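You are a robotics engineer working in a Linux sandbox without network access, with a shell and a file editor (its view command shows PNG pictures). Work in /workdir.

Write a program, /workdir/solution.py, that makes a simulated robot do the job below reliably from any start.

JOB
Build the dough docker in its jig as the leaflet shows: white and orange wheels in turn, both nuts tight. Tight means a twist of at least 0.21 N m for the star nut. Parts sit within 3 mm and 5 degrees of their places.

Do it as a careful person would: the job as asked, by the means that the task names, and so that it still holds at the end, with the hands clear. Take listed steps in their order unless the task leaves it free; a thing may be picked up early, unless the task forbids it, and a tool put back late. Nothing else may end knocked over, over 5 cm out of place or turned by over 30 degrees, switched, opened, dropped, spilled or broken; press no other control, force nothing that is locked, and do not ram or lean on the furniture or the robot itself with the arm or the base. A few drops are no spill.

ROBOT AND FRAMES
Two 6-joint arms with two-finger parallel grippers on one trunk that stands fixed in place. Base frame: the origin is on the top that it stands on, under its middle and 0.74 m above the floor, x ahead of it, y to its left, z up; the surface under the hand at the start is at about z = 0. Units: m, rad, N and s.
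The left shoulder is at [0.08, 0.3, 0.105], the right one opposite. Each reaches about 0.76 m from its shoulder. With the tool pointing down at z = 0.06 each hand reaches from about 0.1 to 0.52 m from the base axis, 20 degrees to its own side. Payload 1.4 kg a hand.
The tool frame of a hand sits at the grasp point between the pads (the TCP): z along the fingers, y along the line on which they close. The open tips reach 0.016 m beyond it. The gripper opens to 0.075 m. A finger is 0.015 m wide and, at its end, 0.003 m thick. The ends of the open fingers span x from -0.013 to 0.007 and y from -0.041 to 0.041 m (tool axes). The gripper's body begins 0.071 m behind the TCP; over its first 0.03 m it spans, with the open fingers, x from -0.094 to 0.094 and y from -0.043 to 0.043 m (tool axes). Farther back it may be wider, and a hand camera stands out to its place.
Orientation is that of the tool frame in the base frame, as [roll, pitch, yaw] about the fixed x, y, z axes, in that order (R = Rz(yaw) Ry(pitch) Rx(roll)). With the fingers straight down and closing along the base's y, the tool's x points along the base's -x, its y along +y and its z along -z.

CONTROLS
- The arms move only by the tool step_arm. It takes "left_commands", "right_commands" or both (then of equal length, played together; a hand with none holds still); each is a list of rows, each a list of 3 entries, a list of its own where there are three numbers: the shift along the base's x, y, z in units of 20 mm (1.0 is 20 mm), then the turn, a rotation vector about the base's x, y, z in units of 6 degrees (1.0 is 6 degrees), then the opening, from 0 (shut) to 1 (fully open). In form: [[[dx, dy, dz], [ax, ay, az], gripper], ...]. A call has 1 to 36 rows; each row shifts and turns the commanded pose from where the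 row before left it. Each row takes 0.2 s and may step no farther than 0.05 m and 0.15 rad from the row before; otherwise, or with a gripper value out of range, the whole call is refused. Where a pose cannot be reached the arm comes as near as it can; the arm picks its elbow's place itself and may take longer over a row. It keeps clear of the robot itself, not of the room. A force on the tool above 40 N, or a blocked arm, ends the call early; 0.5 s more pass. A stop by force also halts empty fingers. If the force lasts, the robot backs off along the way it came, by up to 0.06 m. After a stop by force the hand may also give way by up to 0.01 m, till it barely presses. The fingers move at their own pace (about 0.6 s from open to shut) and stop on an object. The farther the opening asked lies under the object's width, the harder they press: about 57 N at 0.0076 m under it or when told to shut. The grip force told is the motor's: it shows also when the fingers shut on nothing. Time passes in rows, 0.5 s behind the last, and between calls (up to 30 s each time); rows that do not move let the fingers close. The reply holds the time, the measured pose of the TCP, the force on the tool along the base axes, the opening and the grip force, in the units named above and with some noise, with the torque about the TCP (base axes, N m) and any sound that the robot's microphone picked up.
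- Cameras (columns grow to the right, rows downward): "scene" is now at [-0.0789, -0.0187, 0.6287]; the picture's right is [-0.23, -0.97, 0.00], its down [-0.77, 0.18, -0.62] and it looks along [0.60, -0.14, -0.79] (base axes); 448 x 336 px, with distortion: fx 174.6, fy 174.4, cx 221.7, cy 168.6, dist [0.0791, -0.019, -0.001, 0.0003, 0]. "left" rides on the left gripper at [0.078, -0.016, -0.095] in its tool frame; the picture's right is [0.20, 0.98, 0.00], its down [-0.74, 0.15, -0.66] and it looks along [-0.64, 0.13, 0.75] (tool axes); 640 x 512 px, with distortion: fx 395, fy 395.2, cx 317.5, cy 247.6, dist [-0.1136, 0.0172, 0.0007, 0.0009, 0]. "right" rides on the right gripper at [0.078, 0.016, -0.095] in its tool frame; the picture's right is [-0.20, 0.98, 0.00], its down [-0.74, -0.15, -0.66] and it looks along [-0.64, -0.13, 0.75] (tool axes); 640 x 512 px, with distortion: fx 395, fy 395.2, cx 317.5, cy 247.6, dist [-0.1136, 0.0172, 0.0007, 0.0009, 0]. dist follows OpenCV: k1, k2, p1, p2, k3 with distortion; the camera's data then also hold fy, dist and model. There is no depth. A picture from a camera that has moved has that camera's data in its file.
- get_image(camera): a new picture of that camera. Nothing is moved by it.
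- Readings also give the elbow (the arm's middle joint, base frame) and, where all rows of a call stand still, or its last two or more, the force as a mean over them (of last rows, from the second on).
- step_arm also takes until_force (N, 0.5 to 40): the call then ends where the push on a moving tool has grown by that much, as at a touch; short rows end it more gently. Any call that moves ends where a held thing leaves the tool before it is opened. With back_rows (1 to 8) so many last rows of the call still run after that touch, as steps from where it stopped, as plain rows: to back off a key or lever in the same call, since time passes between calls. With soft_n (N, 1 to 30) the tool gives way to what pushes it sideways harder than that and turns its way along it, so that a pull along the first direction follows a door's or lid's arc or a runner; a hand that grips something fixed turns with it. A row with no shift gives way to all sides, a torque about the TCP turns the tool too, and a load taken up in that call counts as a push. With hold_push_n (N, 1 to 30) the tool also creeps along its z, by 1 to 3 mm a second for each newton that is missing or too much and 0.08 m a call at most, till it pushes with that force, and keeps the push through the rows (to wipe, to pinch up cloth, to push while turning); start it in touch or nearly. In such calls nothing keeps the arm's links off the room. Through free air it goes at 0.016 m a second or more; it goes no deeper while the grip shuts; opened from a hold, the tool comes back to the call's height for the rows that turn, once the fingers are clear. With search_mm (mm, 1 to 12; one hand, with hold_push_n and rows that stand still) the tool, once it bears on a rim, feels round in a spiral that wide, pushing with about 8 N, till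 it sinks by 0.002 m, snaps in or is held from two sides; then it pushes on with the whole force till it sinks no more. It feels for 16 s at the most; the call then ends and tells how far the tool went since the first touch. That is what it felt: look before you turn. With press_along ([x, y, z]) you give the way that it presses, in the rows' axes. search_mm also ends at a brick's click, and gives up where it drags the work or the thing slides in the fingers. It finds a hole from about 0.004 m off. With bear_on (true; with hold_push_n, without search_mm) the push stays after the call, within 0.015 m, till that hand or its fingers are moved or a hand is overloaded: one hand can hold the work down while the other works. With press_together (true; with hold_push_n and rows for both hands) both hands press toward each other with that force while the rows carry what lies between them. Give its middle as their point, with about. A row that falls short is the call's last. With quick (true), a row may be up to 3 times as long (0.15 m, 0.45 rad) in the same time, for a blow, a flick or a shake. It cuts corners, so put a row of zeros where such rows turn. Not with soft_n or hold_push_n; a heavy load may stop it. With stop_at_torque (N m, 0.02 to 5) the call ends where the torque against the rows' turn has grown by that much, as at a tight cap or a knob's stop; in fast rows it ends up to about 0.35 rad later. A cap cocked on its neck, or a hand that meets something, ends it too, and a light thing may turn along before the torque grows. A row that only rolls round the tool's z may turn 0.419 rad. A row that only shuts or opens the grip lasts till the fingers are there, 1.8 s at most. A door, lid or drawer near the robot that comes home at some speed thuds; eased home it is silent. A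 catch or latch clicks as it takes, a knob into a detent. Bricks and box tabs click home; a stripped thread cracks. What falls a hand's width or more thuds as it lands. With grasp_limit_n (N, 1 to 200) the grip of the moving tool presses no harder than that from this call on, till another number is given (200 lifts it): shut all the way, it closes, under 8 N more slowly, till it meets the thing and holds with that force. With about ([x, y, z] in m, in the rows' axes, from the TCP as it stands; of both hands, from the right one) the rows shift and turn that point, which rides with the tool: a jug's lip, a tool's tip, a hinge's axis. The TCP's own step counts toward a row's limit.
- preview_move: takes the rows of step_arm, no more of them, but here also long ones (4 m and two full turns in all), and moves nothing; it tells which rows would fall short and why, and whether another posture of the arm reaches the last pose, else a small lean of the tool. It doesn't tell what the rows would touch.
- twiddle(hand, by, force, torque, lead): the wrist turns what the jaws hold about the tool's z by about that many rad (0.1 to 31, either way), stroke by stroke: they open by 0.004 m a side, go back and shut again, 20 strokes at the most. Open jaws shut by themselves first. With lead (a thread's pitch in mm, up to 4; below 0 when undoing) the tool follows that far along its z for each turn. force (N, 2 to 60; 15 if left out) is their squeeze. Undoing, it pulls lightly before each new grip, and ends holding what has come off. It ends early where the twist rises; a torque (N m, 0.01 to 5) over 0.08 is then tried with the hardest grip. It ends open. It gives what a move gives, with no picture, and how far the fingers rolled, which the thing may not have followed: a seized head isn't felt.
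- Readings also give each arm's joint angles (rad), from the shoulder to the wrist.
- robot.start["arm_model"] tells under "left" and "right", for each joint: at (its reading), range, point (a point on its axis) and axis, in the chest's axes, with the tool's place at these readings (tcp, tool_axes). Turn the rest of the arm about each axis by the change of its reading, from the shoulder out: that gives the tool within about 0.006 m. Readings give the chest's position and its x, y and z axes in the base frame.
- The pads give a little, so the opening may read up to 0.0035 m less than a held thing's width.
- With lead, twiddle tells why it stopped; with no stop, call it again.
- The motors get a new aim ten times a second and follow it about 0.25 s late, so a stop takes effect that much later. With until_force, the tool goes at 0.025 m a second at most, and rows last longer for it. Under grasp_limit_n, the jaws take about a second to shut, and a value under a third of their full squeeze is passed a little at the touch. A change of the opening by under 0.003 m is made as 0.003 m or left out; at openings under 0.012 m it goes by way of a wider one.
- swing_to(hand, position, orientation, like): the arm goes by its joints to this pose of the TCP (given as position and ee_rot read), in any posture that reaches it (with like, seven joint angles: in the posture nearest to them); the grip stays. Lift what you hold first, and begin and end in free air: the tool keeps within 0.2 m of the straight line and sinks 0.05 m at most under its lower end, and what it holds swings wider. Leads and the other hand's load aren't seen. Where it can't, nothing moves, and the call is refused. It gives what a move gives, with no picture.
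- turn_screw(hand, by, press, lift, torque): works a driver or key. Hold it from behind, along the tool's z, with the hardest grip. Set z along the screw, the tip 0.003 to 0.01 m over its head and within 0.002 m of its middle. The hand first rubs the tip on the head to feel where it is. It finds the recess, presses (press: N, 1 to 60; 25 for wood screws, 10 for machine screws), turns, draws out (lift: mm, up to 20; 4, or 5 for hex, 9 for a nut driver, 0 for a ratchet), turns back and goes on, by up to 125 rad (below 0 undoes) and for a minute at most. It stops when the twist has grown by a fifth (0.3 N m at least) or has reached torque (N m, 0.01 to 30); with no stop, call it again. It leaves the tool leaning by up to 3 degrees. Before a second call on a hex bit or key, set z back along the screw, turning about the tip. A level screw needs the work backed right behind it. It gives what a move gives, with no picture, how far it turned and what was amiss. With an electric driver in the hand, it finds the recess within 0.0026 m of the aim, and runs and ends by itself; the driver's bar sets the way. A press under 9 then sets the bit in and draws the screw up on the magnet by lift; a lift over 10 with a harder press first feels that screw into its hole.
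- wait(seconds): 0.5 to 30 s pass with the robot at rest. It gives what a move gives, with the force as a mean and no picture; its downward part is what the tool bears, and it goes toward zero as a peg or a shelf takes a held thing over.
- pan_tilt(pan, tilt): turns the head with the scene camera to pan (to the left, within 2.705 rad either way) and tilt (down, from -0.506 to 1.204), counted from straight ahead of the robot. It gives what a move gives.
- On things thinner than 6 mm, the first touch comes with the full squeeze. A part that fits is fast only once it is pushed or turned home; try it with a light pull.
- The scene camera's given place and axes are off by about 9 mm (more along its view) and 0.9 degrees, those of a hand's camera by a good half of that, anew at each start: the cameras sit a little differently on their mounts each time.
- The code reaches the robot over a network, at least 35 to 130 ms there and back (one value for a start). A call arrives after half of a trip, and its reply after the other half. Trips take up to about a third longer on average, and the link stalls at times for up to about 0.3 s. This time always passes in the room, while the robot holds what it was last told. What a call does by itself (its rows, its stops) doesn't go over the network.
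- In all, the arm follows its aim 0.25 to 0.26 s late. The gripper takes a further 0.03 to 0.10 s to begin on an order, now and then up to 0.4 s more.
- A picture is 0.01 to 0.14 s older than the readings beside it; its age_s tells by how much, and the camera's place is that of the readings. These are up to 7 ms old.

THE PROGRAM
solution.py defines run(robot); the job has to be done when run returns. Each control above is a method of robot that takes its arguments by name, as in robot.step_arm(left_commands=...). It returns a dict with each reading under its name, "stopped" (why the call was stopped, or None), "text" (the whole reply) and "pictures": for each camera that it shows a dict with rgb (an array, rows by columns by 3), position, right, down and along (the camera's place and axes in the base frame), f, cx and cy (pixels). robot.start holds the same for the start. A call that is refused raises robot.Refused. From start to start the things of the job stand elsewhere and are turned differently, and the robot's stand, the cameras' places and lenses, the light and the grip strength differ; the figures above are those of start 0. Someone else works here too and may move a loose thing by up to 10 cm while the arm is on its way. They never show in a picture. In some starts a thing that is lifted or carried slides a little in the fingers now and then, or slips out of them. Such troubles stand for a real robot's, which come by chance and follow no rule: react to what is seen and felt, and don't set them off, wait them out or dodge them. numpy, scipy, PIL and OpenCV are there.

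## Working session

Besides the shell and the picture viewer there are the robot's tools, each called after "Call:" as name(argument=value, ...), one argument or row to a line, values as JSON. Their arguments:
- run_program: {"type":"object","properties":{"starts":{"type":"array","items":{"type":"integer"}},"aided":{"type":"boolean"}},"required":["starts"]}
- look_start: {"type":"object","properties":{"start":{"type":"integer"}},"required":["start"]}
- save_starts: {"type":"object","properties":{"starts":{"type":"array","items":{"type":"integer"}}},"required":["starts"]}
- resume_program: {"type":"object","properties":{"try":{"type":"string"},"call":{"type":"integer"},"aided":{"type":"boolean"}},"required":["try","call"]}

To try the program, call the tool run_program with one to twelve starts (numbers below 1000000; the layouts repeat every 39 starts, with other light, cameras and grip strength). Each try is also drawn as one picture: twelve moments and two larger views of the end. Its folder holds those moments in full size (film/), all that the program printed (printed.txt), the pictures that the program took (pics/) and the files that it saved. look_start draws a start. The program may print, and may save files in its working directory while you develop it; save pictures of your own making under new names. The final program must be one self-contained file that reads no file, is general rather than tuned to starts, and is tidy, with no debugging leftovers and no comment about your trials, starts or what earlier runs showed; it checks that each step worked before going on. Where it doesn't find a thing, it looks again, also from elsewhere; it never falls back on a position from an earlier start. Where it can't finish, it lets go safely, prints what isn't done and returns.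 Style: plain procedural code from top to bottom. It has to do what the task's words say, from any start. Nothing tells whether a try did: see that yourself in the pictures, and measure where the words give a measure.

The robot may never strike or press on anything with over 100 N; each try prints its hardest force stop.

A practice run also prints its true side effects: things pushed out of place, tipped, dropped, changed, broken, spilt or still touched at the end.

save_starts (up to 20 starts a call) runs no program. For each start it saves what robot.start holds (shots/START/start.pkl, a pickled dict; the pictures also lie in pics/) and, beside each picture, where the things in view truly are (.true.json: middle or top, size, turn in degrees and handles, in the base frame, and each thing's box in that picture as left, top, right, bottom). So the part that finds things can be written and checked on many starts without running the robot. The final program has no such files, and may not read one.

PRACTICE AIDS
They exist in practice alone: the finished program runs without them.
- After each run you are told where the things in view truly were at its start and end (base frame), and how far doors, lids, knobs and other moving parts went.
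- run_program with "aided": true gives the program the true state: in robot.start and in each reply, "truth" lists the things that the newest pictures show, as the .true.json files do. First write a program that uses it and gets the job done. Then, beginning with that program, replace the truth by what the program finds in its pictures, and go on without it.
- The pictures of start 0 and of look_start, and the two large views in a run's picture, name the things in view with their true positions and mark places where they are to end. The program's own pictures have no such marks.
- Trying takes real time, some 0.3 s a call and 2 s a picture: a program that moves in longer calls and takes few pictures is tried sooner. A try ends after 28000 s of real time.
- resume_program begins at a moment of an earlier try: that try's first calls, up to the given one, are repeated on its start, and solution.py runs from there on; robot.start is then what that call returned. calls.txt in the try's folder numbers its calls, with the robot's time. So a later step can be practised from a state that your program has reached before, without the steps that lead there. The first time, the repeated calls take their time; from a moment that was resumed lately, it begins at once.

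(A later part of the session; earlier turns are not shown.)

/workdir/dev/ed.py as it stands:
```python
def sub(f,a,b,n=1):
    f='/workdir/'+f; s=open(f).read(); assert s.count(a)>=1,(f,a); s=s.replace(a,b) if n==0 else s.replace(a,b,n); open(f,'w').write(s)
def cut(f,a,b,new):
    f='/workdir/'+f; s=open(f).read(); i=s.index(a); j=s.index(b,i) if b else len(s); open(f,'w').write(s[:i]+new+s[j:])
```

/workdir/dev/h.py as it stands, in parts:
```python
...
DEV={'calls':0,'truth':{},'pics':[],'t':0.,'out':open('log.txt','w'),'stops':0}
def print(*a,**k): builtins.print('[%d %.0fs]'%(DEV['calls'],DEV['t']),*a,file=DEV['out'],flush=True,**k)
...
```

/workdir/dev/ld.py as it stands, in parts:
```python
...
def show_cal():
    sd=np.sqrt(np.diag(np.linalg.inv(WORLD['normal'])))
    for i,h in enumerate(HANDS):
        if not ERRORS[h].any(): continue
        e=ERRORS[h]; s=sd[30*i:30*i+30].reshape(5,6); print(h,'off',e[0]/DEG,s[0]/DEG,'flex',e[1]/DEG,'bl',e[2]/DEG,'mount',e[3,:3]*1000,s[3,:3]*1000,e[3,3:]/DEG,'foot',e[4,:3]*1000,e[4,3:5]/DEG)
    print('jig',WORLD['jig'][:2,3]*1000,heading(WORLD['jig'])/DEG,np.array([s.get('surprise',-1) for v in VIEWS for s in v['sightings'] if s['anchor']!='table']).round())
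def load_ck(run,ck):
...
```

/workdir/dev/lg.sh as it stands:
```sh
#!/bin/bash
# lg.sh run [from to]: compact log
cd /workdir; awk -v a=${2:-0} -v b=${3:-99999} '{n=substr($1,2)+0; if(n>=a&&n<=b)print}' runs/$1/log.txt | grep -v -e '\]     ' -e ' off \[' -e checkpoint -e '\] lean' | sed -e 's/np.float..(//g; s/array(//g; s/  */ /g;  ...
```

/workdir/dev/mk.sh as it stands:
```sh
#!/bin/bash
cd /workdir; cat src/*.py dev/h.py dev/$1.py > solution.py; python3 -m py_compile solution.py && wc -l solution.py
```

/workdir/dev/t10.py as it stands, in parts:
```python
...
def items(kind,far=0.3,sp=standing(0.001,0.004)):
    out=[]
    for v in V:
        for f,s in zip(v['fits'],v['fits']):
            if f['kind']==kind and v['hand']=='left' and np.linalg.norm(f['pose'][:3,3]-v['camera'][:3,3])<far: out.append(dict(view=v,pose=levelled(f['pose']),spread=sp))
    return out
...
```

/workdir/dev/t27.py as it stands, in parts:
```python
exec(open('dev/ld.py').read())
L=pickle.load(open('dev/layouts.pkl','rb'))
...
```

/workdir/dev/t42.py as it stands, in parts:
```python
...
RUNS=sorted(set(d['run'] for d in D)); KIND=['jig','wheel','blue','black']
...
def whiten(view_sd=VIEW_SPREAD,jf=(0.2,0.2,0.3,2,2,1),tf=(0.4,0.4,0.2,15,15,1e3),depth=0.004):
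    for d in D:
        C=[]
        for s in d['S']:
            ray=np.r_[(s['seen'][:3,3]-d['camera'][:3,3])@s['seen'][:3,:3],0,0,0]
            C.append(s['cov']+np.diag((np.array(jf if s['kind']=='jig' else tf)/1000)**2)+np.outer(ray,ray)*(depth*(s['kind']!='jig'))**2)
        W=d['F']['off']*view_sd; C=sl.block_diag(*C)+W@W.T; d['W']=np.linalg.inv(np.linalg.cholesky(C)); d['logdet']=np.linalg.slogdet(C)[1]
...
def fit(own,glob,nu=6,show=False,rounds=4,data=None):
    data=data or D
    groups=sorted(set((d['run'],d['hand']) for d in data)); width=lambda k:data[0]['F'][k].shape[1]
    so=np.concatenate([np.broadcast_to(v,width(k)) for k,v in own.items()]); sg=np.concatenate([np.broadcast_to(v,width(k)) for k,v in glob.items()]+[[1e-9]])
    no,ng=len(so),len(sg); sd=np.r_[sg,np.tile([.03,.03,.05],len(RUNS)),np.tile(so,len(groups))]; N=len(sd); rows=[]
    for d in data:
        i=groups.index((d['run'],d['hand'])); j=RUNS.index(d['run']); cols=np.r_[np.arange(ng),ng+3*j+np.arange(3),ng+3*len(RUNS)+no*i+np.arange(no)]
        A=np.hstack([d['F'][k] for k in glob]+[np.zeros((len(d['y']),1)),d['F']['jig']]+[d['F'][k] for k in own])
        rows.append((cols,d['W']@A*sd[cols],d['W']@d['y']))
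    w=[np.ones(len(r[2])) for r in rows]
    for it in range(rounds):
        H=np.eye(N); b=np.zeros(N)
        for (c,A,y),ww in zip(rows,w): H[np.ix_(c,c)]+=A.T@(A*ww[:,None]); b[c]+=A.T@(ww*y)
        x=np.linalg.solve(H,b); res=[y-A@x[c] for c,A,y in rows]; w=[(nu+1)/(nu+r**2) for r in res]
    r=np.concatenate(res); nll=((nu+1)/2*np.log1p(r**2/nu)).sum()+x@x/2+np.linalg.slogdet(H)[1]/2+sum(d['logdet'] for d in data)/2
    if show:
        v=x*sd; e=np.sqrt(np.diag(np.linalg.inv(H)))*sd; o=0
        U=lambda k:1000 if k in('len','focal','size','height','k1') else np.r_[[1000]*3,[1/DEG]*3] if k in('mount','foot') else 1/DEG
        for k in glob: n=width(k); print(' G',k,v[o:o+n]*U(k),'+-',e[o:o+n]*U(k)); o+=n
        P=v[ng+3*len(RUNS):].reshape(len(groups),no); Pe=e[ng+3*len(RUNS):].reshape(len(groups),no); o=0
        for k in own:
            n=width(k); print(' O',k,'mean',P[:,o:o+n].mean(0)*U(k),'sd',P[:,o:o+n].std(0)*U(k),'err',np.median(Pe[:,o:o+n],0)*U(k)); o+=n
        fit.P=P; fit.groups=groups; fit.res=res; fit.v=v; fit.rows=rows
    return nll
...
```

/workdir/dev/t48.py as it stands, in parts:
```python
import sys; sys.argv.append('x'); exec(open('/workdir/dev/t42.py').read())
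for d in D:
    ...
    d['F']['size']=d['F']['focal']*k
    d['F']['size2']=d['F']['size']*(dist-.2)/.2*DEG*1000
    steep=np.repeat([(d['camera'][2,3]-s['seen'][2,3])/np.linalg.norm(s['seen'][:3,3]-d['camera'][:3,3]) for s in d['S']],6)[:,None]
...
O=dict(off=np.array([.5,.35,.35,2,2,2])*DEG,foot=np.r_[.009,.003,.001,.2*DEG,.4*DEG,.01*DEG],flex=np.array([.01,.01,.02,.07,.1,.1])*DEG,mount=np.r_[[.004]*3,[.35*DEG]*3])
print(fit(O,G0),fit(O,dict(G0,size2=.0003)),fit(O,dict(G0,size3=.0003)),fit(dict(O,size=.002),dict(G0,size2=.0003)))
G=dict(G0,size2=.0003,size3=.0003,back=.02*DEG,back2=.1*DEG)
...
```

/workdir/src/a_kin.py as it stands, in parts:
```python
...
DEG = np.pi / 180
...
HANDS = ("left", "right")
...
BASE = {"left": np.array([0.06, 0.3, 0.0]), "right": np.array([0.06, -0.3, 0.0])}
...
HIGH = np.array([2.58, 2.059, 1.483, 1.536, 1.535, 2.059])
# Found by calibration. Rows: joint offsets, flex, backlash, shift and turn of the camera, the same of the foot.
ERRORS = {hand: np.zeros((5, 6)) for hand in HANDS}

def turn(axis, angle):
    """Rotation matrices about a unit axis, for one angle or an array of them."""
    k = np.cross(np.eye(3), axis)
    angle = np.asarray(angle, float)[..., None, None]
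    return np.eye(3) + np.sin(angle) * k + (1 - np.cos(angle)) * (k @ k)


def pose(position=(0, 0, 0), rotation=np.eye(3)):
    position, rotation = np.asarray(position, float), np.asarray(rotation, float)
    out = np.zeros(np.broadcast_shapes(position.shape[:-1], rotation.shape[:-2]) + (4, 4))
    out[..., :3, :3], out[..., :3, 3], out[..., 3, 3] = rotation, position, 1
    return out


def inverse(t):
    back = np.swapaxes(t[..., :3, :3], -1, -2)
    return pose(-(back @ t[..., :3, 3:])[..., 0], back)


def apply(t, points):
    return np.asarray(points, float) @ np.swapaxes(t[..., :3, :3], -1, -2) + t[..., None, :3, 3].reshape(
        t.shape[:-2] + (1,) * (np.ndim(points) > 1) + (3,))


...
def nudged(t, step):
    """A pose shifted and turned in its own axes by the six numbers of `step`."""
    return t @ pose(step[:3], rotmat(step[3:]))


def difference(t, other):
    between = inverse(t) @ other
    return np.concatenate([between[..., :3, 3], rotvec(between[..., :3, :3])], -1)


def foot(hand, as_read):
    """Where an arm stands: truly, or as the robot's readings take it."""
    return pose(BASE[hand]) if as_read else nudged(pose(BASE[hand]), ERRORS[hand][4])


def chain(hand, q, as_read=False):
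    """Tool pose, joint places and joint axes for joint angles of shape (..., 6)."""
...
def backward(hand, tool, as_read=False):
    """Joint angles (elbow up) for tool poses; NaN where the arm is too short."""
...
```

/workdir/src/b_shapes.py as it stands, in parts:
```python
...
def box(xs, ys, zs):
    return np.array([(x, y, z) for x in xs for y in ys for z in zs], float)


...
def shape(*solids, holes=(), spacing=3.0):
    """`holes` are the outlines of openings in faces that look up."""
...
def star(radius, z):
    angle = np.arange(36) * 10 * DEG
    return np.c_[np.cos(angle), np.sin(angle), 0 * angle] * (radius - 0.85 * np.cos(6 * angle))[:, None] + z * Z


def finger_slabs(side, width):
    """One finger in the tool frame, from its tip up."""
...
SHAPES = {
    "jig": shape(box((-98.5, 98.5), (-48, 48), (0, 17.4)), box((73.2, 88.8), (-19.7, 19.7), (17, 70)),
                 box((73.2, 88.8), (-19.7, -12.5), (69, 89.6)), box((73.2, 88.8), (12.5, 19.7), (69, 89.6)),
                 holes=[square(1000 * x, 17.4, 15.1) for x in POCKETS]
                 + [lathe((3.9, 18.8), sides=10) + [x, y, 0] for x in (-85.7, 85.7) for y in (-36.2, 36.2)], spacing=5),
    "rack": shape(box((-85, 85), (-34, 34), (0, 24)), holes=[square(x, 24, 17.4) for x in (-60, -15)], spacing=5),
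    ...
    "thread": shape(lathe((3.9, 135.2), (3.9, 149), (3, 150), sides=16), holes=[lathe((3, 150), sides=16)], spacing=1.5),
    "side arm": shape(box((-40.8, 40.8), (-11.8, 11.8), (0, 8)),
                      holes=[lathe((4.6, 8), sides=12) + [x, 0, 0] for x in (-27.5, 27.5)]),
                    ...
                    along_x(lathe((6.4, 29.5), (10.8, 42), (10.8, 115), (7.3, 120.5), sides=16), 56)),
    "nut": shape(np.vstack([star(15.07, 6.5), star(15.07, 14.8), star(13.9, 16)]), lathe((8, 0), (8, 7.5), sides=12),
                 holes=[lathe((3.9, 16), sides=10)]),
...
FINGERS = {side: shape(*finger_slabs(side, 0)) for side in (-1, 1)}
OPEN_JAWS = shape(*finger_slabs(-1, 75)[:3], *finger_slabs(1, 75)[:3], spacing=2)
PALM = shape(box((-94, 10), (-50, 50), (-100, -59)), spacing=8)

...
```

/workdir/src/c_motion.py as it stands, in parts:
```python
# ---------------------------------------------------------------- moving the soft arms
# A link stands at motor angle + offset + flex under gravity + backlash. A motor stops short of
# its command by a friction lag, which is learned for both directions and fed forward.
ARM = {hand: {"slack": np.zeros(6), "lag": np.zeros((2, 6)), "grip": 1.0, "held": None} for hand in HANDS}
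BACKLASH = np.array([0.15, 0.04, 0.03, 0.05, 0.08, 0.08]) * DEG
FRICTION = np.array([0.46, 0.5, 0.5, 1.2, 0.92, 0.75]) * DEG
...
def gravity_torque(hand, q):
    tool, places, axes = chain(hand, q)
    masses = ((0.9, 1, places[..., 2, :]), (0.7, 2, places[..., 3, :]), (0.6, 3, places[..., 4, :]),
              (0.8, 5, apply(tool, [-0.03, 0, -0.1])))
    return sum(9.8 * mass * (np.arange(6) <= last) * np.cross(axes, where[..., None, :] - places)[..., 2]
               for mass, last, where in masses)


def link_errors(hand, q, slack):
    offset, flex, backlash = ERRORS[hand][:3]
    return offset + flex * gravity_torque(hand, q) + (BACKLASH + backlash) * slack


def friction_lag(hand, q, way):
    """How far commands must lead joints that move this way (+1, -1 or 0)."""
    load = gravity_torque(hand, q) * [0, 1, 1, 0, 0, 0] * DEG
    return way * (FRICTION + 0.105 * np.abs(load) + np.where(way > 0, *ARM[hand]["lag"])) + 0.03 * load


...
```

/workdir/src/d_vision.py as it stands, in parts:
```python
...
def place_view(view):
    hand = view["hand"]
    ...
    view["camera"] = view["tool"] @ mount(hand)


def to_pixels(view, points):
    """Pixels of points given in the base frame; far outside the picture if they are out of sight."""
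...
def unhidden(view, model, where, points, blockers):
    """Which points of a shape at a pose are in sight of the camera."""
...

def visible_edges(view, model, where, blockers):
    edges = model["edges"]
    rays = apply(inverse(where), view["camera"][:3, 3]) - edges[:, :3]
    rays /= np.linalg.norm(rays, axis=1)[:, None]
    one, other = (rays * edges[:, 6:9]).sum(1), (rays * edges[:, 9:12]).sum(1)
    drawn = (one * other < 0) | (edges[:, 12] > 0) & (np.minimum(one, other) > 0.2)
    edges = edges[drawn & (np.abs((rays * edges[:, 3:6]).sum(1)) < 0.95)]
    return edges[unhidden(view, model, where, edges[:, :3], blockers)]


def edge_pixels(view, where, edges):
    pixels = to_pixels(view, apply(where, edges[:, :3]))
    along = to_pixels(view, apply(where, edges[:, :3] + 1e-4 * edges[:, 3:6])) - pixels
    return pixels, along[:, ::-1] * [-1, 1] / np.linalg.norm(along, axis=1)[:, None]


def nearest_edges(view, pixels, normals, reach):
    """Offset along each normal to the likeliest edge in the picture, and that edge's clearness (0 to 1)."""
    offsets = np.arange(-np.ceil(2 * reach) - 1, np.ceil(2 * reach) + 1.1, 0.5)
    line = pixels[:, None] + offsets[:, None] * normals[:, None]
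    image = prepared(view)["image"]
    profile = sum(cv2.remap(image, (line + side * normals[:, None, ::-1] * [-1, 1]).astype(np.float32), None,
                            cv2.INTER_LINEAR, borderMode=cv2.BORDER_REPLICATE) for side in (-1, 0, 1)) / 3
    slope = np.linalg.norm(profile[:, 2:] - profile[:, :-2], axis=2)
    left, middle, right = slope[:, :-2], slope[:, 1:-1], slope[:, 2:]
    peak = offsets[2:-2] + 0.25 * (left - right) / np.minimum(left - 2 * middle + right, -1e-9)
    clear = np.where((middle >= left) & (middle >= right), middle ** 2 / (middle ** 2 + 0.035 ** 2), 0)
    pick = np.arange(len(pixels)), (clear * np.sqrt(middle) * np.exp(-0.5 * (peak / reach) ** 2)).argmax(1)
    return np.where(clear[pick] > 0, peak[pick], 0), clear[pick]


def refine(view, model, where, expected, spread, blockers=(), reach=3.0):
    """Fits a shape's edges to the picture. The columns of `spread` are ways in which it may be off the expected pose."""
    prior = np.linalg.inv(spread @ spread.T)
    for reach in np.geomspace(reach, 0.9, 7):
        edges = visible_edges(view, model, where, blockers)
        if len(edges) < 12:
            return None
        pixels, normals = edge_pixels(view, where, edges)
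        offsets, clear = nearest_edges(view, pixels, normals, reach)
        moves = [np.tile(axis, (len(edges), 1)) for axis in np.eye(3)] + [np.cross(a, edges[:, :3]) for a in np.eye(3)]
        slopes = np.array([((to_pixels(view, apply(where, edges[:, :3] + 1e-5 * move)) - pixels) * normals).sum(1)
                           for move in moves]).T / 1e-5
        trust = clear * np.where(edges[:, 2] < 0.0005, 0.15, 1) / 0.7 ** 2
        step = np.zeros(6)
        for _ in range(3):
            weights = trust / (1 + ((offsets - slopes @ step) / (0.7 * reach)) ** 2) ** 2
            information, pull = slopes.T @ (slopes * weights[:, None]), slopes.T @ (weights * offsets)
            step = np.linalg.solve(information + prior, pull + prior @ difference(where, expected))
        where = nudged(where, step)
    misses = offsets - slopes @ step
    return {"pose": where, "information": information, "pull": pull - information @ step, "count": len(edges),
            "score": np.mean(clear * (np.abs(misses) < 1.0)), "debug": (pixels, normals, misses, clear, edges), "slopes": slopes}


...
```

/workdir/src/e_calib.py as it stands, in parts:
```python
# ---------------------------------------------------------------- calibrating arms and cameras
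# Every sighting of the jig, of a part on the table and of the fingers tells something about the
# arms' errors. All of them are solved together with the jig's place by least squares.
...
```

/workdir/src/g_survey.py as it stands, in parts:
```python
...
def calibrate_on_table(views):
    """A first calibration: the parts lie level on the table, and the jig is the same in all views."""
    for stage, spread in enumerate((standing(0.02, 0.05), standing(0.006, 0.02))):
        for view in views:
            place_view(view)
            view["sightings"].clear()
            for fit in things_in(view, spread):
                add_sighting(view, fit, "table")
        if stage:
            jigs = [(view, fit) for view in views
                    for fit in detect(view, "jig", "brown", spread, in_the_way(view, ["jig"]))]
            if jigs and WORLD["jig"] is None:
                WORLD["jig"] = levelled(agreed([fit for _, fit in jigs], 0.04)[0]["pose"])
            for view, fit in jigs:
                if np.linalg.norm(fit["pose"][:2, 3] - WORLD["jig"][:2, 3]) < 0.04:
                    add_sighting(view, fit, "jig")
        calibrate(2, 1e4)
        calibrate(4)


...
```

```bash
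cd /workdir && cp -r src src_023 && python3 - <<'EOF'
exec(open('dev/ed.py').read())
cut('src/d_vision.py','def visible_edges','def nearest_edges','''def visible_edges(view, model, where, blockers):
    """The edge points that show in a view. Their last column tells which of them lie on the outline."""
    edges = model["edges"]
    rays = apply(inverse(where), view["camera"][:3, 3]) - edges[:, :3]
    rays /= np.linalg.norm(rays, axis=1)[:, None]
    one, other = (rays * edges[:, 6:9]).sum(1), (rays * edges[:, 9:12]).sum(1)
    drawn = (one * other < 0) | (edges[:, 12] > 0) & (np.minimum(one, other) > 0.2)
    edges = np.c_[edges, one * other < 0][drawn & (np.abs((rays * edges[:, 3:6]).sum(1)) < 0.95)]
    return edges[unhidden(view, model, where, edges[:, :3], blockers)]


def edge_pixels(view, where, edges):
    """Pixels and normals of edge points. Blur draws an outline in by a fifth of a pixel."""
    pixels, along, outward = (to_pixels(view, apply(where, edges[:, :3] + 1e-4 * step))
                              for step in (0, edges[:, 3:6], edges[:, 6:9] + edges[:, 9:12]))
    normals = (along - pixels)[:, ::-1] * [-1, 1] / np.linalg.norm(along - pixels, axis=1)[:, None]
    return pixels - 0.2 * normals * (np.sign(((outward - pixels) * normals).sum(1)) * edges[:, -1])[:, None], normals


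''')
sub('src/d_vision.py','''        slopes = np.array([((to_pixels(view, apply(where, edges[:, :3] + 1e-5 * move)) - pixels) * normals).sum(1)
                           for move in moves]).T / 1e-5''','''        moved = np.array([to_pixels(view, apply(where, edges[:, :3] + 1e-5 * move)) for move in [0] + moves])
        slopes = ((moved[1:] - moved[0]) * normals).sum(2).T / 1e-5''')
sub('src/b_shapes.py','box((-40.8, 40.8), (-11.8, 11.8), (0, 8))','box((-41, 41), (-12, 12), (0, 8))')
sub('src/b_shapes.py','star(15.07, 6.5), star(15.07, 14.8), star(13.9, 16)','star(15.18, 6.5), star(15.18, 14.8), star(14, 16)')
sub('src/b_shapes.py','box((-98.5, 98.5), (-48, 48), (0, 17.4))','box((-98.3, 98.3), (-47.9, 47.9), (0, 17.4))')
sub('src/b_shapes.py','for x in (-85.7, 85.7) for y in (-36.2, 36.2)','for x in (-85.5, 85.5) for y in (-36.05, 36.05)')
EOF
python3 dev/t47.py new; sed -i 's/\*DEG\*1000$/*DEG*DEG*1000/' dev/t48.py; sed -i 's#/.2\*DEG\*DEG\*1000#/.2*DEG/1000*1#; s/size2=.0003/size2=300/g; s/size3=.0003/size3=300/g' dev/t48.py; sed -i "s/U=lambda k:1000 if/U=lambda k:DEG if k in('size2','size3') else 1000 if/" dev/t42.py; sed -i 's/size2=300/size2=.3\/DEG*.02*1000\/1000*1000\/1000*50/g; s/size3=300/size3=.3\/DEG*.02*50/g' dev/t48.py; for t in _old _new; do T=$t python3 dev/t48.py | grep -e size -e height -e '^-'; done
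```

```text
new 0.83606964
-28650.756437607517 -28656.22702752276 -28667.68733085595 -28661.416330091648
 G size [-3.67 -7.42 -8.51  0.15 -6.43] +- [0.28 0.43 0.5  0.64 0.66]
 G height [ 0.05 -0.27  0.39 -0.08] +- [0.15 0.16 0.16 0.16]
 G size2 [-0.06 -0.68 -0.44 -0.33 -0.35] +- [0.21 0.27 0.28 0.29 0.29]
 G size3 [ 0.76 -0.38 -0.41 -0.02  0.14] +- [0.13 0.24 0.26 0.27 0.27]
-28674.6051753694 -28674.222268721718 -28693.615749751716 -28675.23871646694
 G size [-0.75  0.44 -1.18 -2.86 -3.69] +- [0.28 0.43 0.49 0.64 0.65]
 G height [ 0.01 -0.19  0.33 -0.06] +- [0.15 0.16 0.16 0.16]
 G size2 [ 0.01  0.01 -0.1  -0.02 -0.11] +- [0.21 0.27 0.28 0.29 0.29]
 G size3 [ 0.86  0.03 -0.12  0.27  0.32] +- [0.13 0.24 0.25 0.27 0.27]
```

```bash
cd /workdir && cat > dev/t49.py <<'EOF'
import sys; sys.argv.append('x'); exec(open('/workdir/dev/t42.py').read())
NB=np.array([0.16,0.05,0.02,0.03,0.04,0.04])*DEG
for d in D:
    tau=gravity_torque(d['hand'],d['motors']); d['F']['sgn']=d['F']['off']*np.tanh(tau/.15); d['y0']=d['y'].copy(); d['y1']=d['y']+d['F']['back']@(BACKLASH-NB)
def cv(rows,mean,sd,key,seq):
    out=[]
    for run in RUNS:
        dd=sorted([d for d in D if d['run']==run],key=lambda d:d['call']); SD=np.r_[sd.ravel(),sd.ravel(),1,1,1]; M=np.r_[mean.ravel(),mean.ravel(),0,0,0]
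        def AB(d):
            A=np.zeros((len(d['y']),63)); i=HANDS.index(d['hand']); A[:,30*i:30*i+30]=np.hstack([d['F'][k] for k in rows]); A[:,60:]=d['F']['jig']; return A*SD,d[key]-A@M
        H=np.eye(63); b=np.zeros(63); used=[]
        for d in dd:
            A,y=AB(d)
            if d['call']:
                if not used or not used[-1]: 
                    for it in range(3):
                        x=np.linalg.solve(H,b); H=np.eye(63); b=np.zeros(63)
                        for a,yy in pool: w=7/(6+(yy-a@x)**2); H+=a.T@(a*w[:,None]); b+=a.T@(w*yy)
                x=np.linalg.solve(H,b); r=(y-A@x).reshape(-1,6)
                for s,rr in zip(d['S'],r):
                    dist=np.linalg.norm(s['seen'][:3,3]-d['camera'][:3,3])
                    if dist<0.26 and np.sqrt(s['cov'][2,2])<0.0005: out.append((RUNS.index(run),s['kind']=='jig',*(rr[:3]*1000)))
                if seq: w=7/(6+(d['W']@(y-A@x))**2) if 0 else np.ones(len(y)); a,yy=d['W']@A,d['W']@y; H+=a.T@a; b+=a.T@yy
            else:
                if not used: pool=[]
                a,yy=d['W']@A,d['W']@y; H+=a.T@a; b+=a.T@yy; pool.append((a,yy))
            used.append(d['call'])
    o=np.array(out); t=o[o[:,1]==0]; j=o[o[:,1]==1]
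    print(' parts z mean',np.array([t[t[:,0]==i,4].mean() for i in range(len(RUNS))]),'rms %.2f p90 %.2f'%(np.sqrt((t[:,4]**2).mean()),np.percentile(abs(t[:,4]),90)),'| jig rms',np.sqrt((j[:,2:]**2).mean(0)),len(t),len(j))
whiten(tf=(1e3,1e3,.2,15,15,1e3)); print('old'); cv(('off','flex','back','mount','foot'),np.zeros((5,6)),S,'y0',False)
mean=np.array([np.array([0,.33,0,0,0,0])*DEG,np.array([0,-.04,-.06,-.3,-.22,-.2])*DEG,np.array([0,-.07,0,-.1,-.21,-.05])*DEG,np.zeros(6),[0,0,-.0014,0,-1.14*DEG,0]])
sd=np.array([np.array([.6,.5,.5,2,2,2])*DEG,np.array([.01,.015,.03,.08,.1,.1])*DEG,np.array([.01,.03,.03,.03,.03,.03])*DEG,[.004]*3+[.4*DEG]*3,[.009,.003,.0012,.2*DEG,.45*DEG,.01*DEG]])
whiten(np.array([.09,.02,.02,.04,.04,.04])*DEG,(.3,.3,.25,1.5,1.5,.7),(1e3,1e3,.25,15,15,1e3),.002)
print('new'); cv(('off','flex','sgn','mount','foot'),mean,sd,'y1',False); cv(('off','flex','sgn','mount','foot'),mean,sd,'y1',True)
EOF
T=_old python3 dev/t49.py | head -2; T=_new python3 dev/t49.py
```

```text
old
 parts z mean [-2.41 -1.17 -1.8  -2.3  -1.17 -2.3  -0.65] rms 1.77 p90 2.79 | jig rms [1.09 1.78 1.05] 68 24
old
 parts z mean [-1.26 -0.32 -0.64 -1.11 -0.14 -1.56 -0.06] rms 0.91 p90 1.56 | jig rms [0.88 1.8  0.81] 67 24
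new
 parts z mean [ 0.1   0.46  0.25 -0.39  0.44 -1.34  0.45] rms 0.67 p90 1.06 | jig rms [0.88 0.91 0.73] 67 24
 parts z mean [ 0.2   0.04  0.02 -0.04  0.17 -2.14 -0.07] rms 0.62 p90 0.98 | jig rms [0.71 0.69 0.57] 67 24
```

```bash
cd /workdir && python3 - <<'EOF'
exec(open('dev/ed.py').read())
sub('src/b_shapes.py','box((-41, 41), (-12, 12), (0, 8))','box((-40.9, 40.9), (-11.95, 11.95), (0, 8))')
sub('src/b_shapes.py','star(15.18, 6.5), star(15.18, 14.8)','star(15.13, 6.5), star(15.13, 14.8)')
cut('src/a_kin.py','# Found by calibration','\n\ndef turn','''# How an arm differs from its readings. Rows: joint offsets, flex per N m, play toward the side of the load,
# shift and turn of the camera, the same of the foot. Calibration starts from what is usual for this type of arm.
ERROR_UNITS = np.array([[DEG] * 6] * 3 + [[0.001] * 3 + [DEG] * 3] * 2)
USUAL_ERRORS = ERROR_UNITS * [[0, 0.33, 0, 0, 0, 0], [0, -0.04, -0.06, -0.3, -0.22, -0.2], [0, -0.07, 0, -0.1, -0.21, -0.05],
                              [0, 0, 0, 0, 0, 0], [0, 0, -1.4, 0, -1.14, 0]]
ERROR_SPREAD = ERROR_UNITS * [[0.6, 0.5, 0.5, 2, 2, 2], [0.01, 0.015, 0.03, 0.08, 0.1, 0.1], [0.03] * 6,
                              [4, 4, 4, 0.4, 0.4, 0.4], [9, 3, 1.2, 0.2, 0.45, 0.01]]
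ERRORS = {hand: USUAL_ERRORS.copy() for hand in HANDS}
''')
sub('src/c_motion.py','BACKLASH = np.array([0.15, 0.04, 0.03, 0.05, 0.08, 0.08])','BACKLASH = np.array([0.16, 0.05, 0.02, 0.03, 0.04, 0.04])')
sub('src/c_motion.py','# A link stands at motor angle + offset + flex under gravity + backlash. A motor stops short of','# A link stands at motor angle + offset + flex and play under gravity + backlash. A motor stops short of')
cut('src/c_motion.py','def link_errors','def friction_lag','''def error_causes(hand, q):
    """The factors of the first three rows of an arm's errors."""
    torque = gravity_torque(hand, q)
    return np.stack([np.ones_like(torque), torque, np.tanh(torque / 0.15)], -2)


def link_errors(hand, q, slack):
    return (ERRORS[hand][:3] * error_causes(hand, q)).sum(-2) + BACKLASH * slack


''')
cut('src/e_calib.py','# Every sighting','','''# Every sighting of the jig or of a part that lies on the table tells something about the
# arms' errors. All of them are solved together with the jig's place by least squares.

VIEWS = []
WORLD = {"jig": None, "things": [], "hands": [], "wall": np.full(200, 0.44), "bare": np.zeros((200, 80), bool)}
VIEW_SPREAD = np.array([0.09, 0.02, 0.02, 0.04, 0.04, 0.04]) * DEG  # of the joints, from one view to the next


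def add_sighting(view, fit):
    """Keeps a fit as a measurement in the camera's frame. Of a part, only its height and lean are known."""
    covariance = np.linalg.inv(fit["information"] + np.eye(6))
    ray = np.r_[apply(inverse(fit["pose"]), view["camera"][:3, 3]), 0, 0, 0]
    doubt = np.array([0.3, 0.3, 0.25, 1.5, 1.5, 0.7] if fit["kind"] == "jig" else [1e3, 1e3, 0.25, 15, 15, 1e3]) / 1000
    doubt = np.diag(doubt ** 2) + np.outer(ray, ray) * 0.002 ** 2 * (fit["kind"] != "jig")
    view["sightings"].append({"of jig": fit["kind"] == "jig", "seen": inverse(view["camera"]) @ fit["pose"],
                              "offset": covariance @ fit["pull"],
                              "whiten": np.linalg.cholesky(np.linalg.inv(covariance + doubt)).T})
    if not any(view is other for other in VIEWS):
        VIEWS.append(view)


def levelled(where, height=0.0):
    return pose([*where[:2, 3], height], turn(Z, np.arctan2(where[1, 0], where[0, 0])))


def effect(where, axes, pivots):
    """How turning about these axes moves a thing, as columns of six numbers in its own axes."""
    return np.c_[np.cross(axes, where[:3, 3] - pivots) @ where[:3, :3], axes @ where[:3, :3]].T


def effect_of_nudge(where, frame):
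    return np.c_[np.r_[where[:3, :3].T @ frame[:3, :3], np.zeros((3, 3))], effect(where, frame[:3, :3].T, frame[:3, 3])]


def weighed(slope, values):
    """Whitened values, less the part that the joints' scatter explains."""
    wobble = slope[:, :6] * VIEW_SPREAD
    return np.linalg.solve(np.eye(len(slope)) + wobble @ wobble.T, values)


def view_equations(view, tolerance):
    """Misfits of a view's sightings and their slopes: by its arm's 30 errors, then by the jig's x, y and yaw.

    A sighting counts for less as its squared misfit passes the tolerance.
    """
    hand, misfits, slopes = view["hand"], [], []
    place_view(view)
    _, places, axes = chain(hand, backward(hand, view["tool"]))
    for sighting in view["sightings"]:
        seen, whiten = view["camera"] @ sighting["seen"], sighting["whiten"]
        misfit = whiten @ (difference(seen, WORLD["jig"] if sighting["of jig"] else levelled(seen)) - sighting["offset"])
        slope = whiten @ np.hstack([effect(seen, axes, places) * cause for cause in error_causes(hand, view["motors"])]
                                   + [effect_of_nudge(seen, frame) for frame in (view["camera"], pose(BASE[hand]))]
                                   + [-np.eye(6)[:, [0, 1, 5]] * sighting["of jig"]])
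        trust = 1 / np.sqrt(1 + misfit @ weighed(slope, misfit) / tolerance)
        sighting["surprise"] = misfit @ weighed(slope, misfit)  # DEV
        misfits.append(trust * misfit)
        slopes.append(trust * slope)
    return np.concatenate(misfits), np.vstack(slopes)


def calibrate(rounds=2, tolerance=25.0):
    for _ in range(rounds):
        stiffness = np.r_[ERROR_SPREAD.ravel(), ERROR_SPREAD.ravel(), 1, 1, 1] ** -2.0
        normal = np.diag(stiffness)
        pull = stiffness * np.r_[np.ravel([USUAL_ERRORS - ERRORS[hand] for hand in HANDS]), 0, 0, 0]
        for view in filter(lambda view: view["sightings"], VIEWS):
            misfit, slope = view_equations(view, tolerance)
            columns = np.r_[np.arange(30) + 30 * HANDS.index(view["hand"]), 60:63]
            normal[np.ix_(columns, columns)] += slope.T @ weighed(slope, slope)
            pull[columns] += slope.T @ weighed(slope, misfit)
        step = np.linalg.solve(normal, pull)
        for i, hand in enumerate(HANDS):
            ERRORS[hand] += step[30 * i:30 * i + 30].reshape(5, 6)
        if WORLD["jig"] is not None:
            WORLD["jig"] = nudged(WORLD["jig"], np.r_[step[60:62], 0, 0, 0, step[62]])
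    WORLD["normal"] = normal  # DEV
    for view in VIEWS:
        place_view(view)
''')
sub('src/g_survey.py','add_sighting(view, fit, "table")','add_sighting(view, fit)',0)
sub('src/g_survey.py','add_sighting(view, fit, "jig")','add_sighting(view, fit)',0)
sub('src/b_shapes.py','OPEN_JAWS = shape(*finger_slabs(-1, 75)[:3], *finger_slabs(1, 75)[:3], spacing=2)\n','')
for f in('dev/h.py','dev/ld.py'): sub(f,"if s['anchor']!='table'","if s['of jig']",0)
EOF
cat dev/t27.py; python3 - <<'EOF'
import pickle,numpy as np
np.set_printoptions(precision=2,suppress=True,linewidth=200)
L=pickle.load(open('/workdir/dev/layouts.pkl','rb')); print(type(L),len(L)); k=list(L)[0] if isinstance(L,dict) else 0; print(L[k])
EOF
dev/lg.sh 023_start39 | grep -i aside; dev/lg.sh 023_start41 | grep -i -e aside -e found -e 'STEP'
```

```text
exec(open('dev/ld.py').read())
L=pickle.load(open('dev/layouts.pkl','rb'))
def setup(s):
    l=L[s]; WORLD['jig']=l['jig'].copy(); WORLD['jig'][0,3]=min(WORLD['jig'][0,3],.385); T=WORLD['things']; T.clear(); WORLD['wall'][:]=0.7; WORLD['bare'][:]=True
    y=l['jig'][1,3]; WORLD['wall'][int((y+1-.2)*100):int((y+1+.2)*100)]=max(l['leaf']['centre'][0]-.09,max([t['centre'][0]+.03 for t in l['things'] if t['name'] in('side arm','pin wheel','star nut') and abs(t['centre'][1]-y)<.22])) if l['leaf'] else .545
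    WORLD['hands']=[h for h in HANDS if np.linalg.norm(WORLD['jig'][:3,3]-BASE[h])<.6]
    for h in HANDS: ARM[h]['motors']=MIRROR[h]*PARKED; ARM[h]['width']=.04
    B=sorted([t for t in l['things'] if t['name']=='long bolt'],key=lambda t:t['centre'][0]); R=pose([*B[0]['centre'][:2],0],turn(Z,(B[0]['yaw']+90)*DEG))@pose([.06,0,0])
    T.append(dict(kind='rack',colour='wood',pose=R))
    for k,c in(('bolt',None),('handle','blue')): T+=[dict(kind=k,colour=c,pose=R@x) for x in RACK_SEATS[k]]
    for t in l['things']:
        k={'side arm':'side arm','pin wheel':'wheel','star nut':'nut'}.get(t['name'])
        if k: T.append(dict(kind=k,colour=None,pose=pose([*t['centre'][:2],0],turn(Z,t['yaw']*DEG))))
if __name__=='__main__':
  for s in map(int,sys.argv[1:]) if sys.argv[1:] else range(39):
    setup(s); out=[]; t0=time.time()
    for kind,col,x,z in STEPS:
        seat=WORLD['jig']@pose([x,0,z]); c=[t for t in WORLD['things'] if t['kind']==kind and 'done' not in t]
        if not c: WORLD['things'].append(dict(kind=kind,pose=seat,done=1)); out.append('-'); continue
        t=min(c,key=lambda t:np.linalg.norm(t['pose'][:2,3]-seat[:2,3])) if kind!='bolt' else c[0]; cost,h,hold=choose_grip(t,seat); pre=''; tilt=lambda H:np.arcsin(H[2,0])/-DEG
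        if cost>25 and kind not in('bolt','handle'):
            c2,h2,hold2=choose_any_grip(t)
            if np.isfinite(c2):
                sp=choose_spot(h2,t,hold2,seat); pre='[%s%.0f,%.0f/%.0f%s]'%(h2[0],azimuth_of(hold2)/DEG,tilt(hold2),c2,'' if sp is not None else 'NOSPOT')
                if sp is not None: t['pose']=sp; cost,h,hold=choose_grip(t,seat)
        if np.isfinite(cost):
            t['in hand']=inverse(hold); ARM[h]['held']=t; r=choose_turn(h,seat); ARM[h]['held']=None
            out.append(pre+'%s%s%.0f/%.0f'%(kind[0],h[0].upper(),tilt(hold),cost)+('d%.0f'%(r[1]*1000) if r[1] else ''))
        else: out.append(pre+'%s!!!(%.2f %.2f %.0f)'%(kind[0],*t['pose'][:2,3],heading(t['pose'])/DEG))
        t['pose']=seat; t['done']=1
    print(s,'%.2f'%WORLD['jig'][1,3],' '.join(out),'%.0fs'%(time.time()-t0),flush=True)
<class 'dict'> 39
{'things': [{'name': 'long bolt', 'centre': [0.287, -0.371, 0.083], 'size': [0.014, 0.014, 0.15], 'yaw': -80.0, 'tilt': 0, 'foot_top_z': [0.008, 0.158]}, {'name': 'side arm', 'centre': [0.336, -0.178, 0.004], 'size': [0.082, 0.024, 0.008], 'yaw': -81.0, 'tilt': 0, 'foot_top_z': [0.0, 0.008]}, {'name': 'long bolt', 'centre': [0.331, -0.363, 0.083], 'size': [0.014, 0.014, 0.15], 'yaw': -80.0, 'tilt': 0, 'foot_top_z': [0.008, 0.158]}, {'name': 'side arm', 'centre': [0.277, -0.198, 0.004], 'size': [0.082, 0.024, 0.008], 'yaw': 106.0, 'tilt': 0, 'foot_top_z': [0.0, 0.008]}, {'name': 'pin wheel', 'centre': [0.202, 0.065, 0.011], 'size': [0.057, 0.055, 0.022], 'yaw': 21.0, 'tilt': 0, 'foot_top_z': [0.0, 0.022]}, {'name': 'pin wheel', 'centre': [0.307, 0.049, 0.011], 'size': [0.057, 0.055, 0.022], 'yaw': 106.0, 'tilt': 0, 'foot_top_z': [0.0, 0.022]}, {'name': 'pin wheel', 'centre': [0.401, 0.057, 0.011], 'size': [0.057, 0.055, 0.022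], 'yaw': -79.0, 'tilt': 0, 'foot_top_z': [0.0, 0.022]}, {'name': 'pin wheel', 'centre': [0.421, 0.217, 0.011], 'size': [0.057, 0.055, 0.022], 'yaw': -129.0, 'tilt': 0, 'foot_top_z': [0.0, 0.022], 'box': [114, 64, 227, 171]}, {'name': 'pin wheel', 'centre': [0.312, 0.189, 0.011], 'size': [0.057, 0.055, 0.022], 'yaw': 168.0, 'tilt': 0, 'foot_top_z': [0.0, 0.022]}, {'name': 'docker handle', 'centre': [0.441, -0.342, 0.078], 'size': [0.022, 0.13, 0.112], 'yaw': -80.0, 'tilt': 2, 'foot_top_z': [0.021, 0.136]}, {'name': 'star nut', 'centre': [0.204, -0.242, 0.008], 'size': [0.032, 0.032, 0.016], 'yaw': -34.0, 'tilt': 0, 'foot_top_z': [0.0, 0.016]}, {'name': 'star nut', 'centre': [0.497, -0.263, 0.008], 'size': [0.032, 0.032, 0.016], 'yaw': 146.0, 'tilt': 0, 'foot_top_z': [0.0, 0.016]}, {'name': 'bolt rack', 'centre': [0.346, -0.36, 0.035], 'size': [0.068, 0.17, 0.07], 'yaw': -80.0, 'tilt': 0, 'foot_top_z': [0.0, 0.07]}, {'name': 'dough docker leaflet', 'centre': [0.588, 0.04, 0.133], 'size': [0.42, 0.193, 0.265], 'yaw': -91.0, 'tilt': 0, 'foot_top_z': [0.0, 0.265], 'box': [-26, 172, 237, 532]}, {'name': 'burr housing', 'centre': [0.27, -0.5, 0.019], 'size': [0.06, 0.06, 0.038], 'yaw': -90.0, 'tilt': 0, 'foot_top_z': [0.0, 0.038]}, {'name': 'flour bin', 'centre': [0.276, -0.605, 0.023], 'size': [0.06, 0.1, 0.046], 'yaw': -90.0, 'tilt': 0, 'foot_top_z': [0.0, 0.046]}], 'jig': array([[ 1.  ,  0.  ,  0.  ,  0.38],
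       [ 0.  ,  1.  ,  0.  , -0.08],
       [ 0.  ,  0.  ,  1.  ,  0.  ],
       [ 0.  ,  0.  ,  0.  ,  1.  ]]), 'leaf': {'name': 'dough docker leaflet', 'centre': [0.588, 0.04, 0.133], 'size': [0.42, 0.193, 0.265], 'yaw': -91.0, 'tilt': 0, 'foot_top_z': [0.0, 0.265], 'box': [-26, 172, 237, 532]}}
[281] move aside wheel [0.43 0.22] 0.17 left [0.32 0.36]
[64] move aside wheel [0.12 0.39] 1.02 left [0.14 0.56]
[72] move aside nut [0.39 -0.43] inf left False
[72] STEP bolt None 0 cost 0.9 left (-31.0), 16.0))
[97] STEP bolt None 0 cost 0.8 left (-46.0), 16.0))
[122] STEP side arm blue 0 cost 4.7 left (-0.0), 24.0))
[232] found 12
[232] STEP side arm blue 1 cost 5.0 left (-0.0), 24.0))
[307] found 13
[307] STEP side arm blue 2 cost 5.0 left (-0.0), 29.0))
[345] STEP wheel white 0 cost 2.5 left (-37.0), 27.0))
[383] STEP wheel orange 0 cost 1.4 left (35.0), 27.0))
[422] STEP wheel white 0 cost 1.2 left (35.0), 34.0))
[450] STEP wheel orange 0 cost 0.6 left (-37.0), 27.0))
[475] move aside wheel [0.12 0.39] 1.01 left [0.14 0.56]
[484] STEP wheel white 0 cost inf None None
[538] found 12
[538] STEP wheel white 1 cost inf None None
[592] found 12
[592] STEP wheel white 2 cost inf None None
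[646] found 12
```

```bash
cd /workdir && W=260 dev/lg.sh 023_start41 60 75; W=260 dev/lg.sh 023_start41 470 490; cat dev/x_prev.py | head -40; python3 - <<'EOF'
import pickle,numpy as np
np.set_printoptions(precision=2,suppress=True,linewidth=200)
L=pickle.load(open('/workdir/dev/layouts.pkl','rb')); OURS=('side arm','pin wheel','star nut')
for s,l in L.items():
    P=[t for t in l['things'] if t['name'] in OURS]; C=np.array([t['centre'][:2] for t in P]); F=[t for t in l['things'] if t['name'] not in OURS+('long bolt','docker handle','bolt rack') and 'leaflet' not in t['name']]
    near=[(round(np.linalg.norm(c-b),3),t['name'][-5:]) for c,t in zip(C,P) for b in([.06,.3],[.06,-.3]) if np.linalg.norm(c-b)<.16]
    g=min([(round(np.linalg.norm(c-f['centre'][:2]),3),f['name'],t['name'][-5:]) for c,t in zip(C,P) for f in F] or [()])
    R=[t for t in l['things'] if t['name']=='bolt rack']
    print(s,len(P),'%.2f'%l['jig'][1,3],C.min(0),C.max(0),'rack',R and R[0]['centre'][:2],[(float(a),b) for a,b in near],g and (float(g[0]),)+g[1:])
EOF
```

```text
[64] jig [369.69 434.] -0.07 [2. 2. 6. 3. 3. 3. 4. 5. 8. 2. 5. 3. 3. 6. 3.]
[64] move aside wheel [0.12 0.39] 1.02 left [0.14 0.56]
[67] located wheel (0.8, [-3.09, 1.23, 1.3 , -0.04, -0.1 , -0.15]))
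[69] cut short: 
[70] at grip [-1.22 -5.22 -8.1 1.13 -0.06 -0.07]
[72] move aside nut [0.39 -0.43] inf left False
[72] STEP bolt None 0 cost 0.9 left (-31.0), 16.0))
[75] located bolt (0.76, [0. , -0.06, 0.17, 0.33, 1.3 , -0.]))
[472] inspect wheel (0.86, [-0.82, 0.74, 0.02, -0.15, 0.25, 71.77]))
[475] inspect wheel (0.87, [-2.19, 2.01, -0.33, 0.58, -0.05, 71.57]))
[475] move aside wheel [0.12 0.39] 1.01 left [0.14 0.56]
[479] located wheel (0.83, [-3.23, -0.03, 1.22, -0.07, 0.12, -0.23]))
[481] cut short: 
[482] at grip [-0.1 -2.08 -18.43 0.55 0.27 -0.21]
[484] STEP wheel white 0 cost inf None None
[484] look around
def main(robot):
    restore('/workdir/runs/010_start33/ck_52.pkl'); take_readings(robot.start); WORLD['hands']=['left']
    h='left'; set_grip(robot,h,0.042); travel(robot,h,backward(h,aimed([0.26,0.3,0.1],0,0))); reset_command(robot,h)
    C=ARM[h]['command']; out=[]; rng=np.random.default_rng(0); n=0; ERRORS[h][:]=0
    while n<500:
        r,az,tilt,z,roll=rng.uniform([.07,-150,-30,0.002,-15],[.16,150,30,.06,15]); roll*=n%2
        T=pose([.06+r,.3,z])@pose(rotation=turn(Z,az*DEG)@turn(Y,np.pi-tilt*DEG)@turn(X,roll*DEG))@pose(-TIP); q=backward(h,T)
        if joint_margin(h,q)<0.03: continue
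        n+=1; rows=[[((T[:3,3]-C[:3,3])/.02).tolist(),(rotvec(T[:3,:3]@C[:3,:3].T)/(6*DEG)).tolist(),0.56]]
        t=robot.preview_move(left_commands=rows)['text']; out.append((r,az,tilt,z,roll,q,t))
        if n<12: print('%.3f %.0f %.0f %.3f'%(r,az,tilt,z),t[:400])
    pickle.dump(out,open('prev.pkl','wb'))
0 9 -0.08 [ 0.2  -0.26] [0.5  0.22] rack [0.346, -0.36] [(0.155, 'r nut')] (0.266, 'burr housing', 'r nut')
1 8 0.05 [ 0.16 -0.29] [0.52 0.33] rack [0.325, -0.205] [(0.151, 'wheel')] (0.183, 'hopper', 'r nut')
2 9 0.42 [0.12 0.1 ] [0.51 0.73] rack [] [(0.106, 'wheel')] (0.237, 'thumb nut', 'e arm')
3 9 0.03 [ 0.15 -0.2 ] [0.48 0.36] rack [0.343, -0.199] [] (0.21, 'burr housing', 'r nut')
4 8 0.31 [0.17 0.04] [0.52 0.6 ] rack [0.24, 0.101] [(0.119, 'wheel')] (0.185, 'hopper', 'e arm')
5 8 0.32 [ 0.12 -0.01] [0.53 0.66] rack [] [(0.155, 'wheel')] (0.174, 'hopper', 'e arm')
6 9 0.36 [0.18 0.16] [0.43 0.62] rack [] [] (0.345, 'bridge', 'r nut')
7 9 0.33 [ 0.17 -0.02] [0.48 0.61] rack [] [(0.145, 'wheel')] (0.136, 'hopper', 'r nut')
8 9 0.32 [0.12 0.16] [0.46 0.58] rack [] [(0.128, 'e arm')] (0.28, 'hopper', 'r nut')
9 9 0.36 [0.16 0.01] [0.45 0.62] rack [] [(0.159, 'e arm'), (0.125, 'wheel')] (0.137, 'hopper', 'r nut')
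10 9 -0.07 [ 0.15 -0.39] [0.47 0.2 ] rack [0.371, -0.342] [] (0.117, 'burr housing', 'e arm')
11 9 0.06 [ 0.17 -0.29] [0.43 0.29] rack [0.31, -0.196] [(0.153, 'wheel')] (0.11, 'burr housing', 'e arm')
12 9 0.33 [0.12 0.07] [0.46 0.64] rack [] [(0.153, 'wheel'), (0.152, 'wheel')] (0.241, 'hopper', 'r nut')
13 9 0.39 [0.19 0.09] [0.47 0.67] rack [] [(0.157, 'wheel')] (0.213, 'thumb nut', 'e arm')
14 9 0.36 [0.19 0.17] [0.46 0.58] rack [] [] (0.31, 'hopper', 'e arm')
15 9 0.32 [0.13 0.08] [0.5 0.6] rack [] [] (0.222, 'hopper', 'r nut')
16 8 0.05 [ 0.13 -0.35] [0.49 0.14] rack [0.352, -0.203] [(0.135, 'e arm')] (0.165, 'hopper', 'r nut')
17 9 0.30 [0.21 0.02] [0.53 0.6 ] rack [] [] (0.199, 'hopper', 'e arm')
18 7 0.02 [ 0.15 -0.27] [0.52 0.3 ] rack [0.225, -0.11] [(0.11, 'wheel')] (0.196, 'hopper', 'e arm')
19 8 0.07 [ 0.16 -0.28] [0.56 0.31] rack [0.243, -0.15] [(0.135, 'wheel')] (0.218, 'hopper', 'e arm')
20 9 0.27 [0.16 0.01] [0.48 0.59] rack [] [(0.158, 'e arm')] (0.133, 'hopper', 'e arm')
21 9 0.02 [ 0.16 -0.26] [0.49 0.3 ] rack [0.423, -0.226] [] (0.151, 'burr housing', 'r nut')
22 7 -0.02 [ 0.09 -0.34] [0.5  0.24] rack [0.349, -0.203] [] (0.19, 'hopper', 'e arm')
23 8 0.33 [ 0.19 -0.01] [0.48 0.65] rack [] [(0.135, 'r nut')] (0.105, 'hopper', 'e arm')
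24 9 0.02 [ 0.07 -0.31] [0.47 0.27] rack [0.334, -0.159] [] (0.111, 'burr housing', 'e arm')
25 7 0.40 [0.16 0.08] [0.47 0.78] rack [0.229, 0.202] [] (0.222, 'thumb nut', 'r nut')
26 9 0.05 [ 0.13 -0.28] [0.45 0.3 ] rack [0.294, -0.179] [] (0.136, 'hopper', 'r nut')
27 8 -0.00 [ 0.15 -0.09] [0.46 0.34] rack [0.349, -0.22] [] (0.308, 'burr housing', 'wheel')
28 9 0.44 [0.16 0.12] [0.55 0.71] rack [0.322, 0.184] [] (0.297, 'thumb nut', 'e arm')
29 9 0.30 [0.16 0.2 ] [0.5  0.61] rack [] [(0.103, 'e arm'), (0.133, 'wheel')] (0.316, 'hopper', 'r nut')
30 9 0.02 [ 0.16 -0.31] [0.53 0.32] rack [0.281, -0.172] [] (0.116, 'burr housing', 'e arm')
31 8 0.03 [ 0.18 -0.28] [0.48 0.3 ] rack [0.264, -0.178] [] (0.133, 'hopper', 'e arm')
32 9 0.30 [0.19 0.1 ] [0.46 0.64] rack [] [(0.146, 'wheel')] (0.286, 'hopper', 'e arm')
33 9 0.45 [0.14 0.21] [0.47 0.69] rack [0.339, 0.16] [(0.154, 'r nut')] (0.384, 'thumb nut', 'r nut')
34 9 0.02 [ 0.15 -0.15] [0.46 0.25] rack [0.351, -0.213] [(0.152, 'r nut')] (0.274, 'burr housing', 'e arm')
35 9 0.29 [0.18 0.15] [0.48 0.57] rack [] [(0.124, 'e arm')] (0.278, 'hopper', 'r nut')
36 7 0.30 [0.18 0.03] [0.47 0.69] rack [] [] (0.165, 'hopper', 'r nut')
37 9 0.42 [0.14 0.14] [0.46 0.69] rack [] [(0.1, 'r nut')] (0.319, 'thumb nut', 'e arm')
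38 9 0.42 [0.13 0.24] [0.46 0.69] rack [] [(0.089, 'r nut')] (0.326, 'bridge', 'e arm')
```

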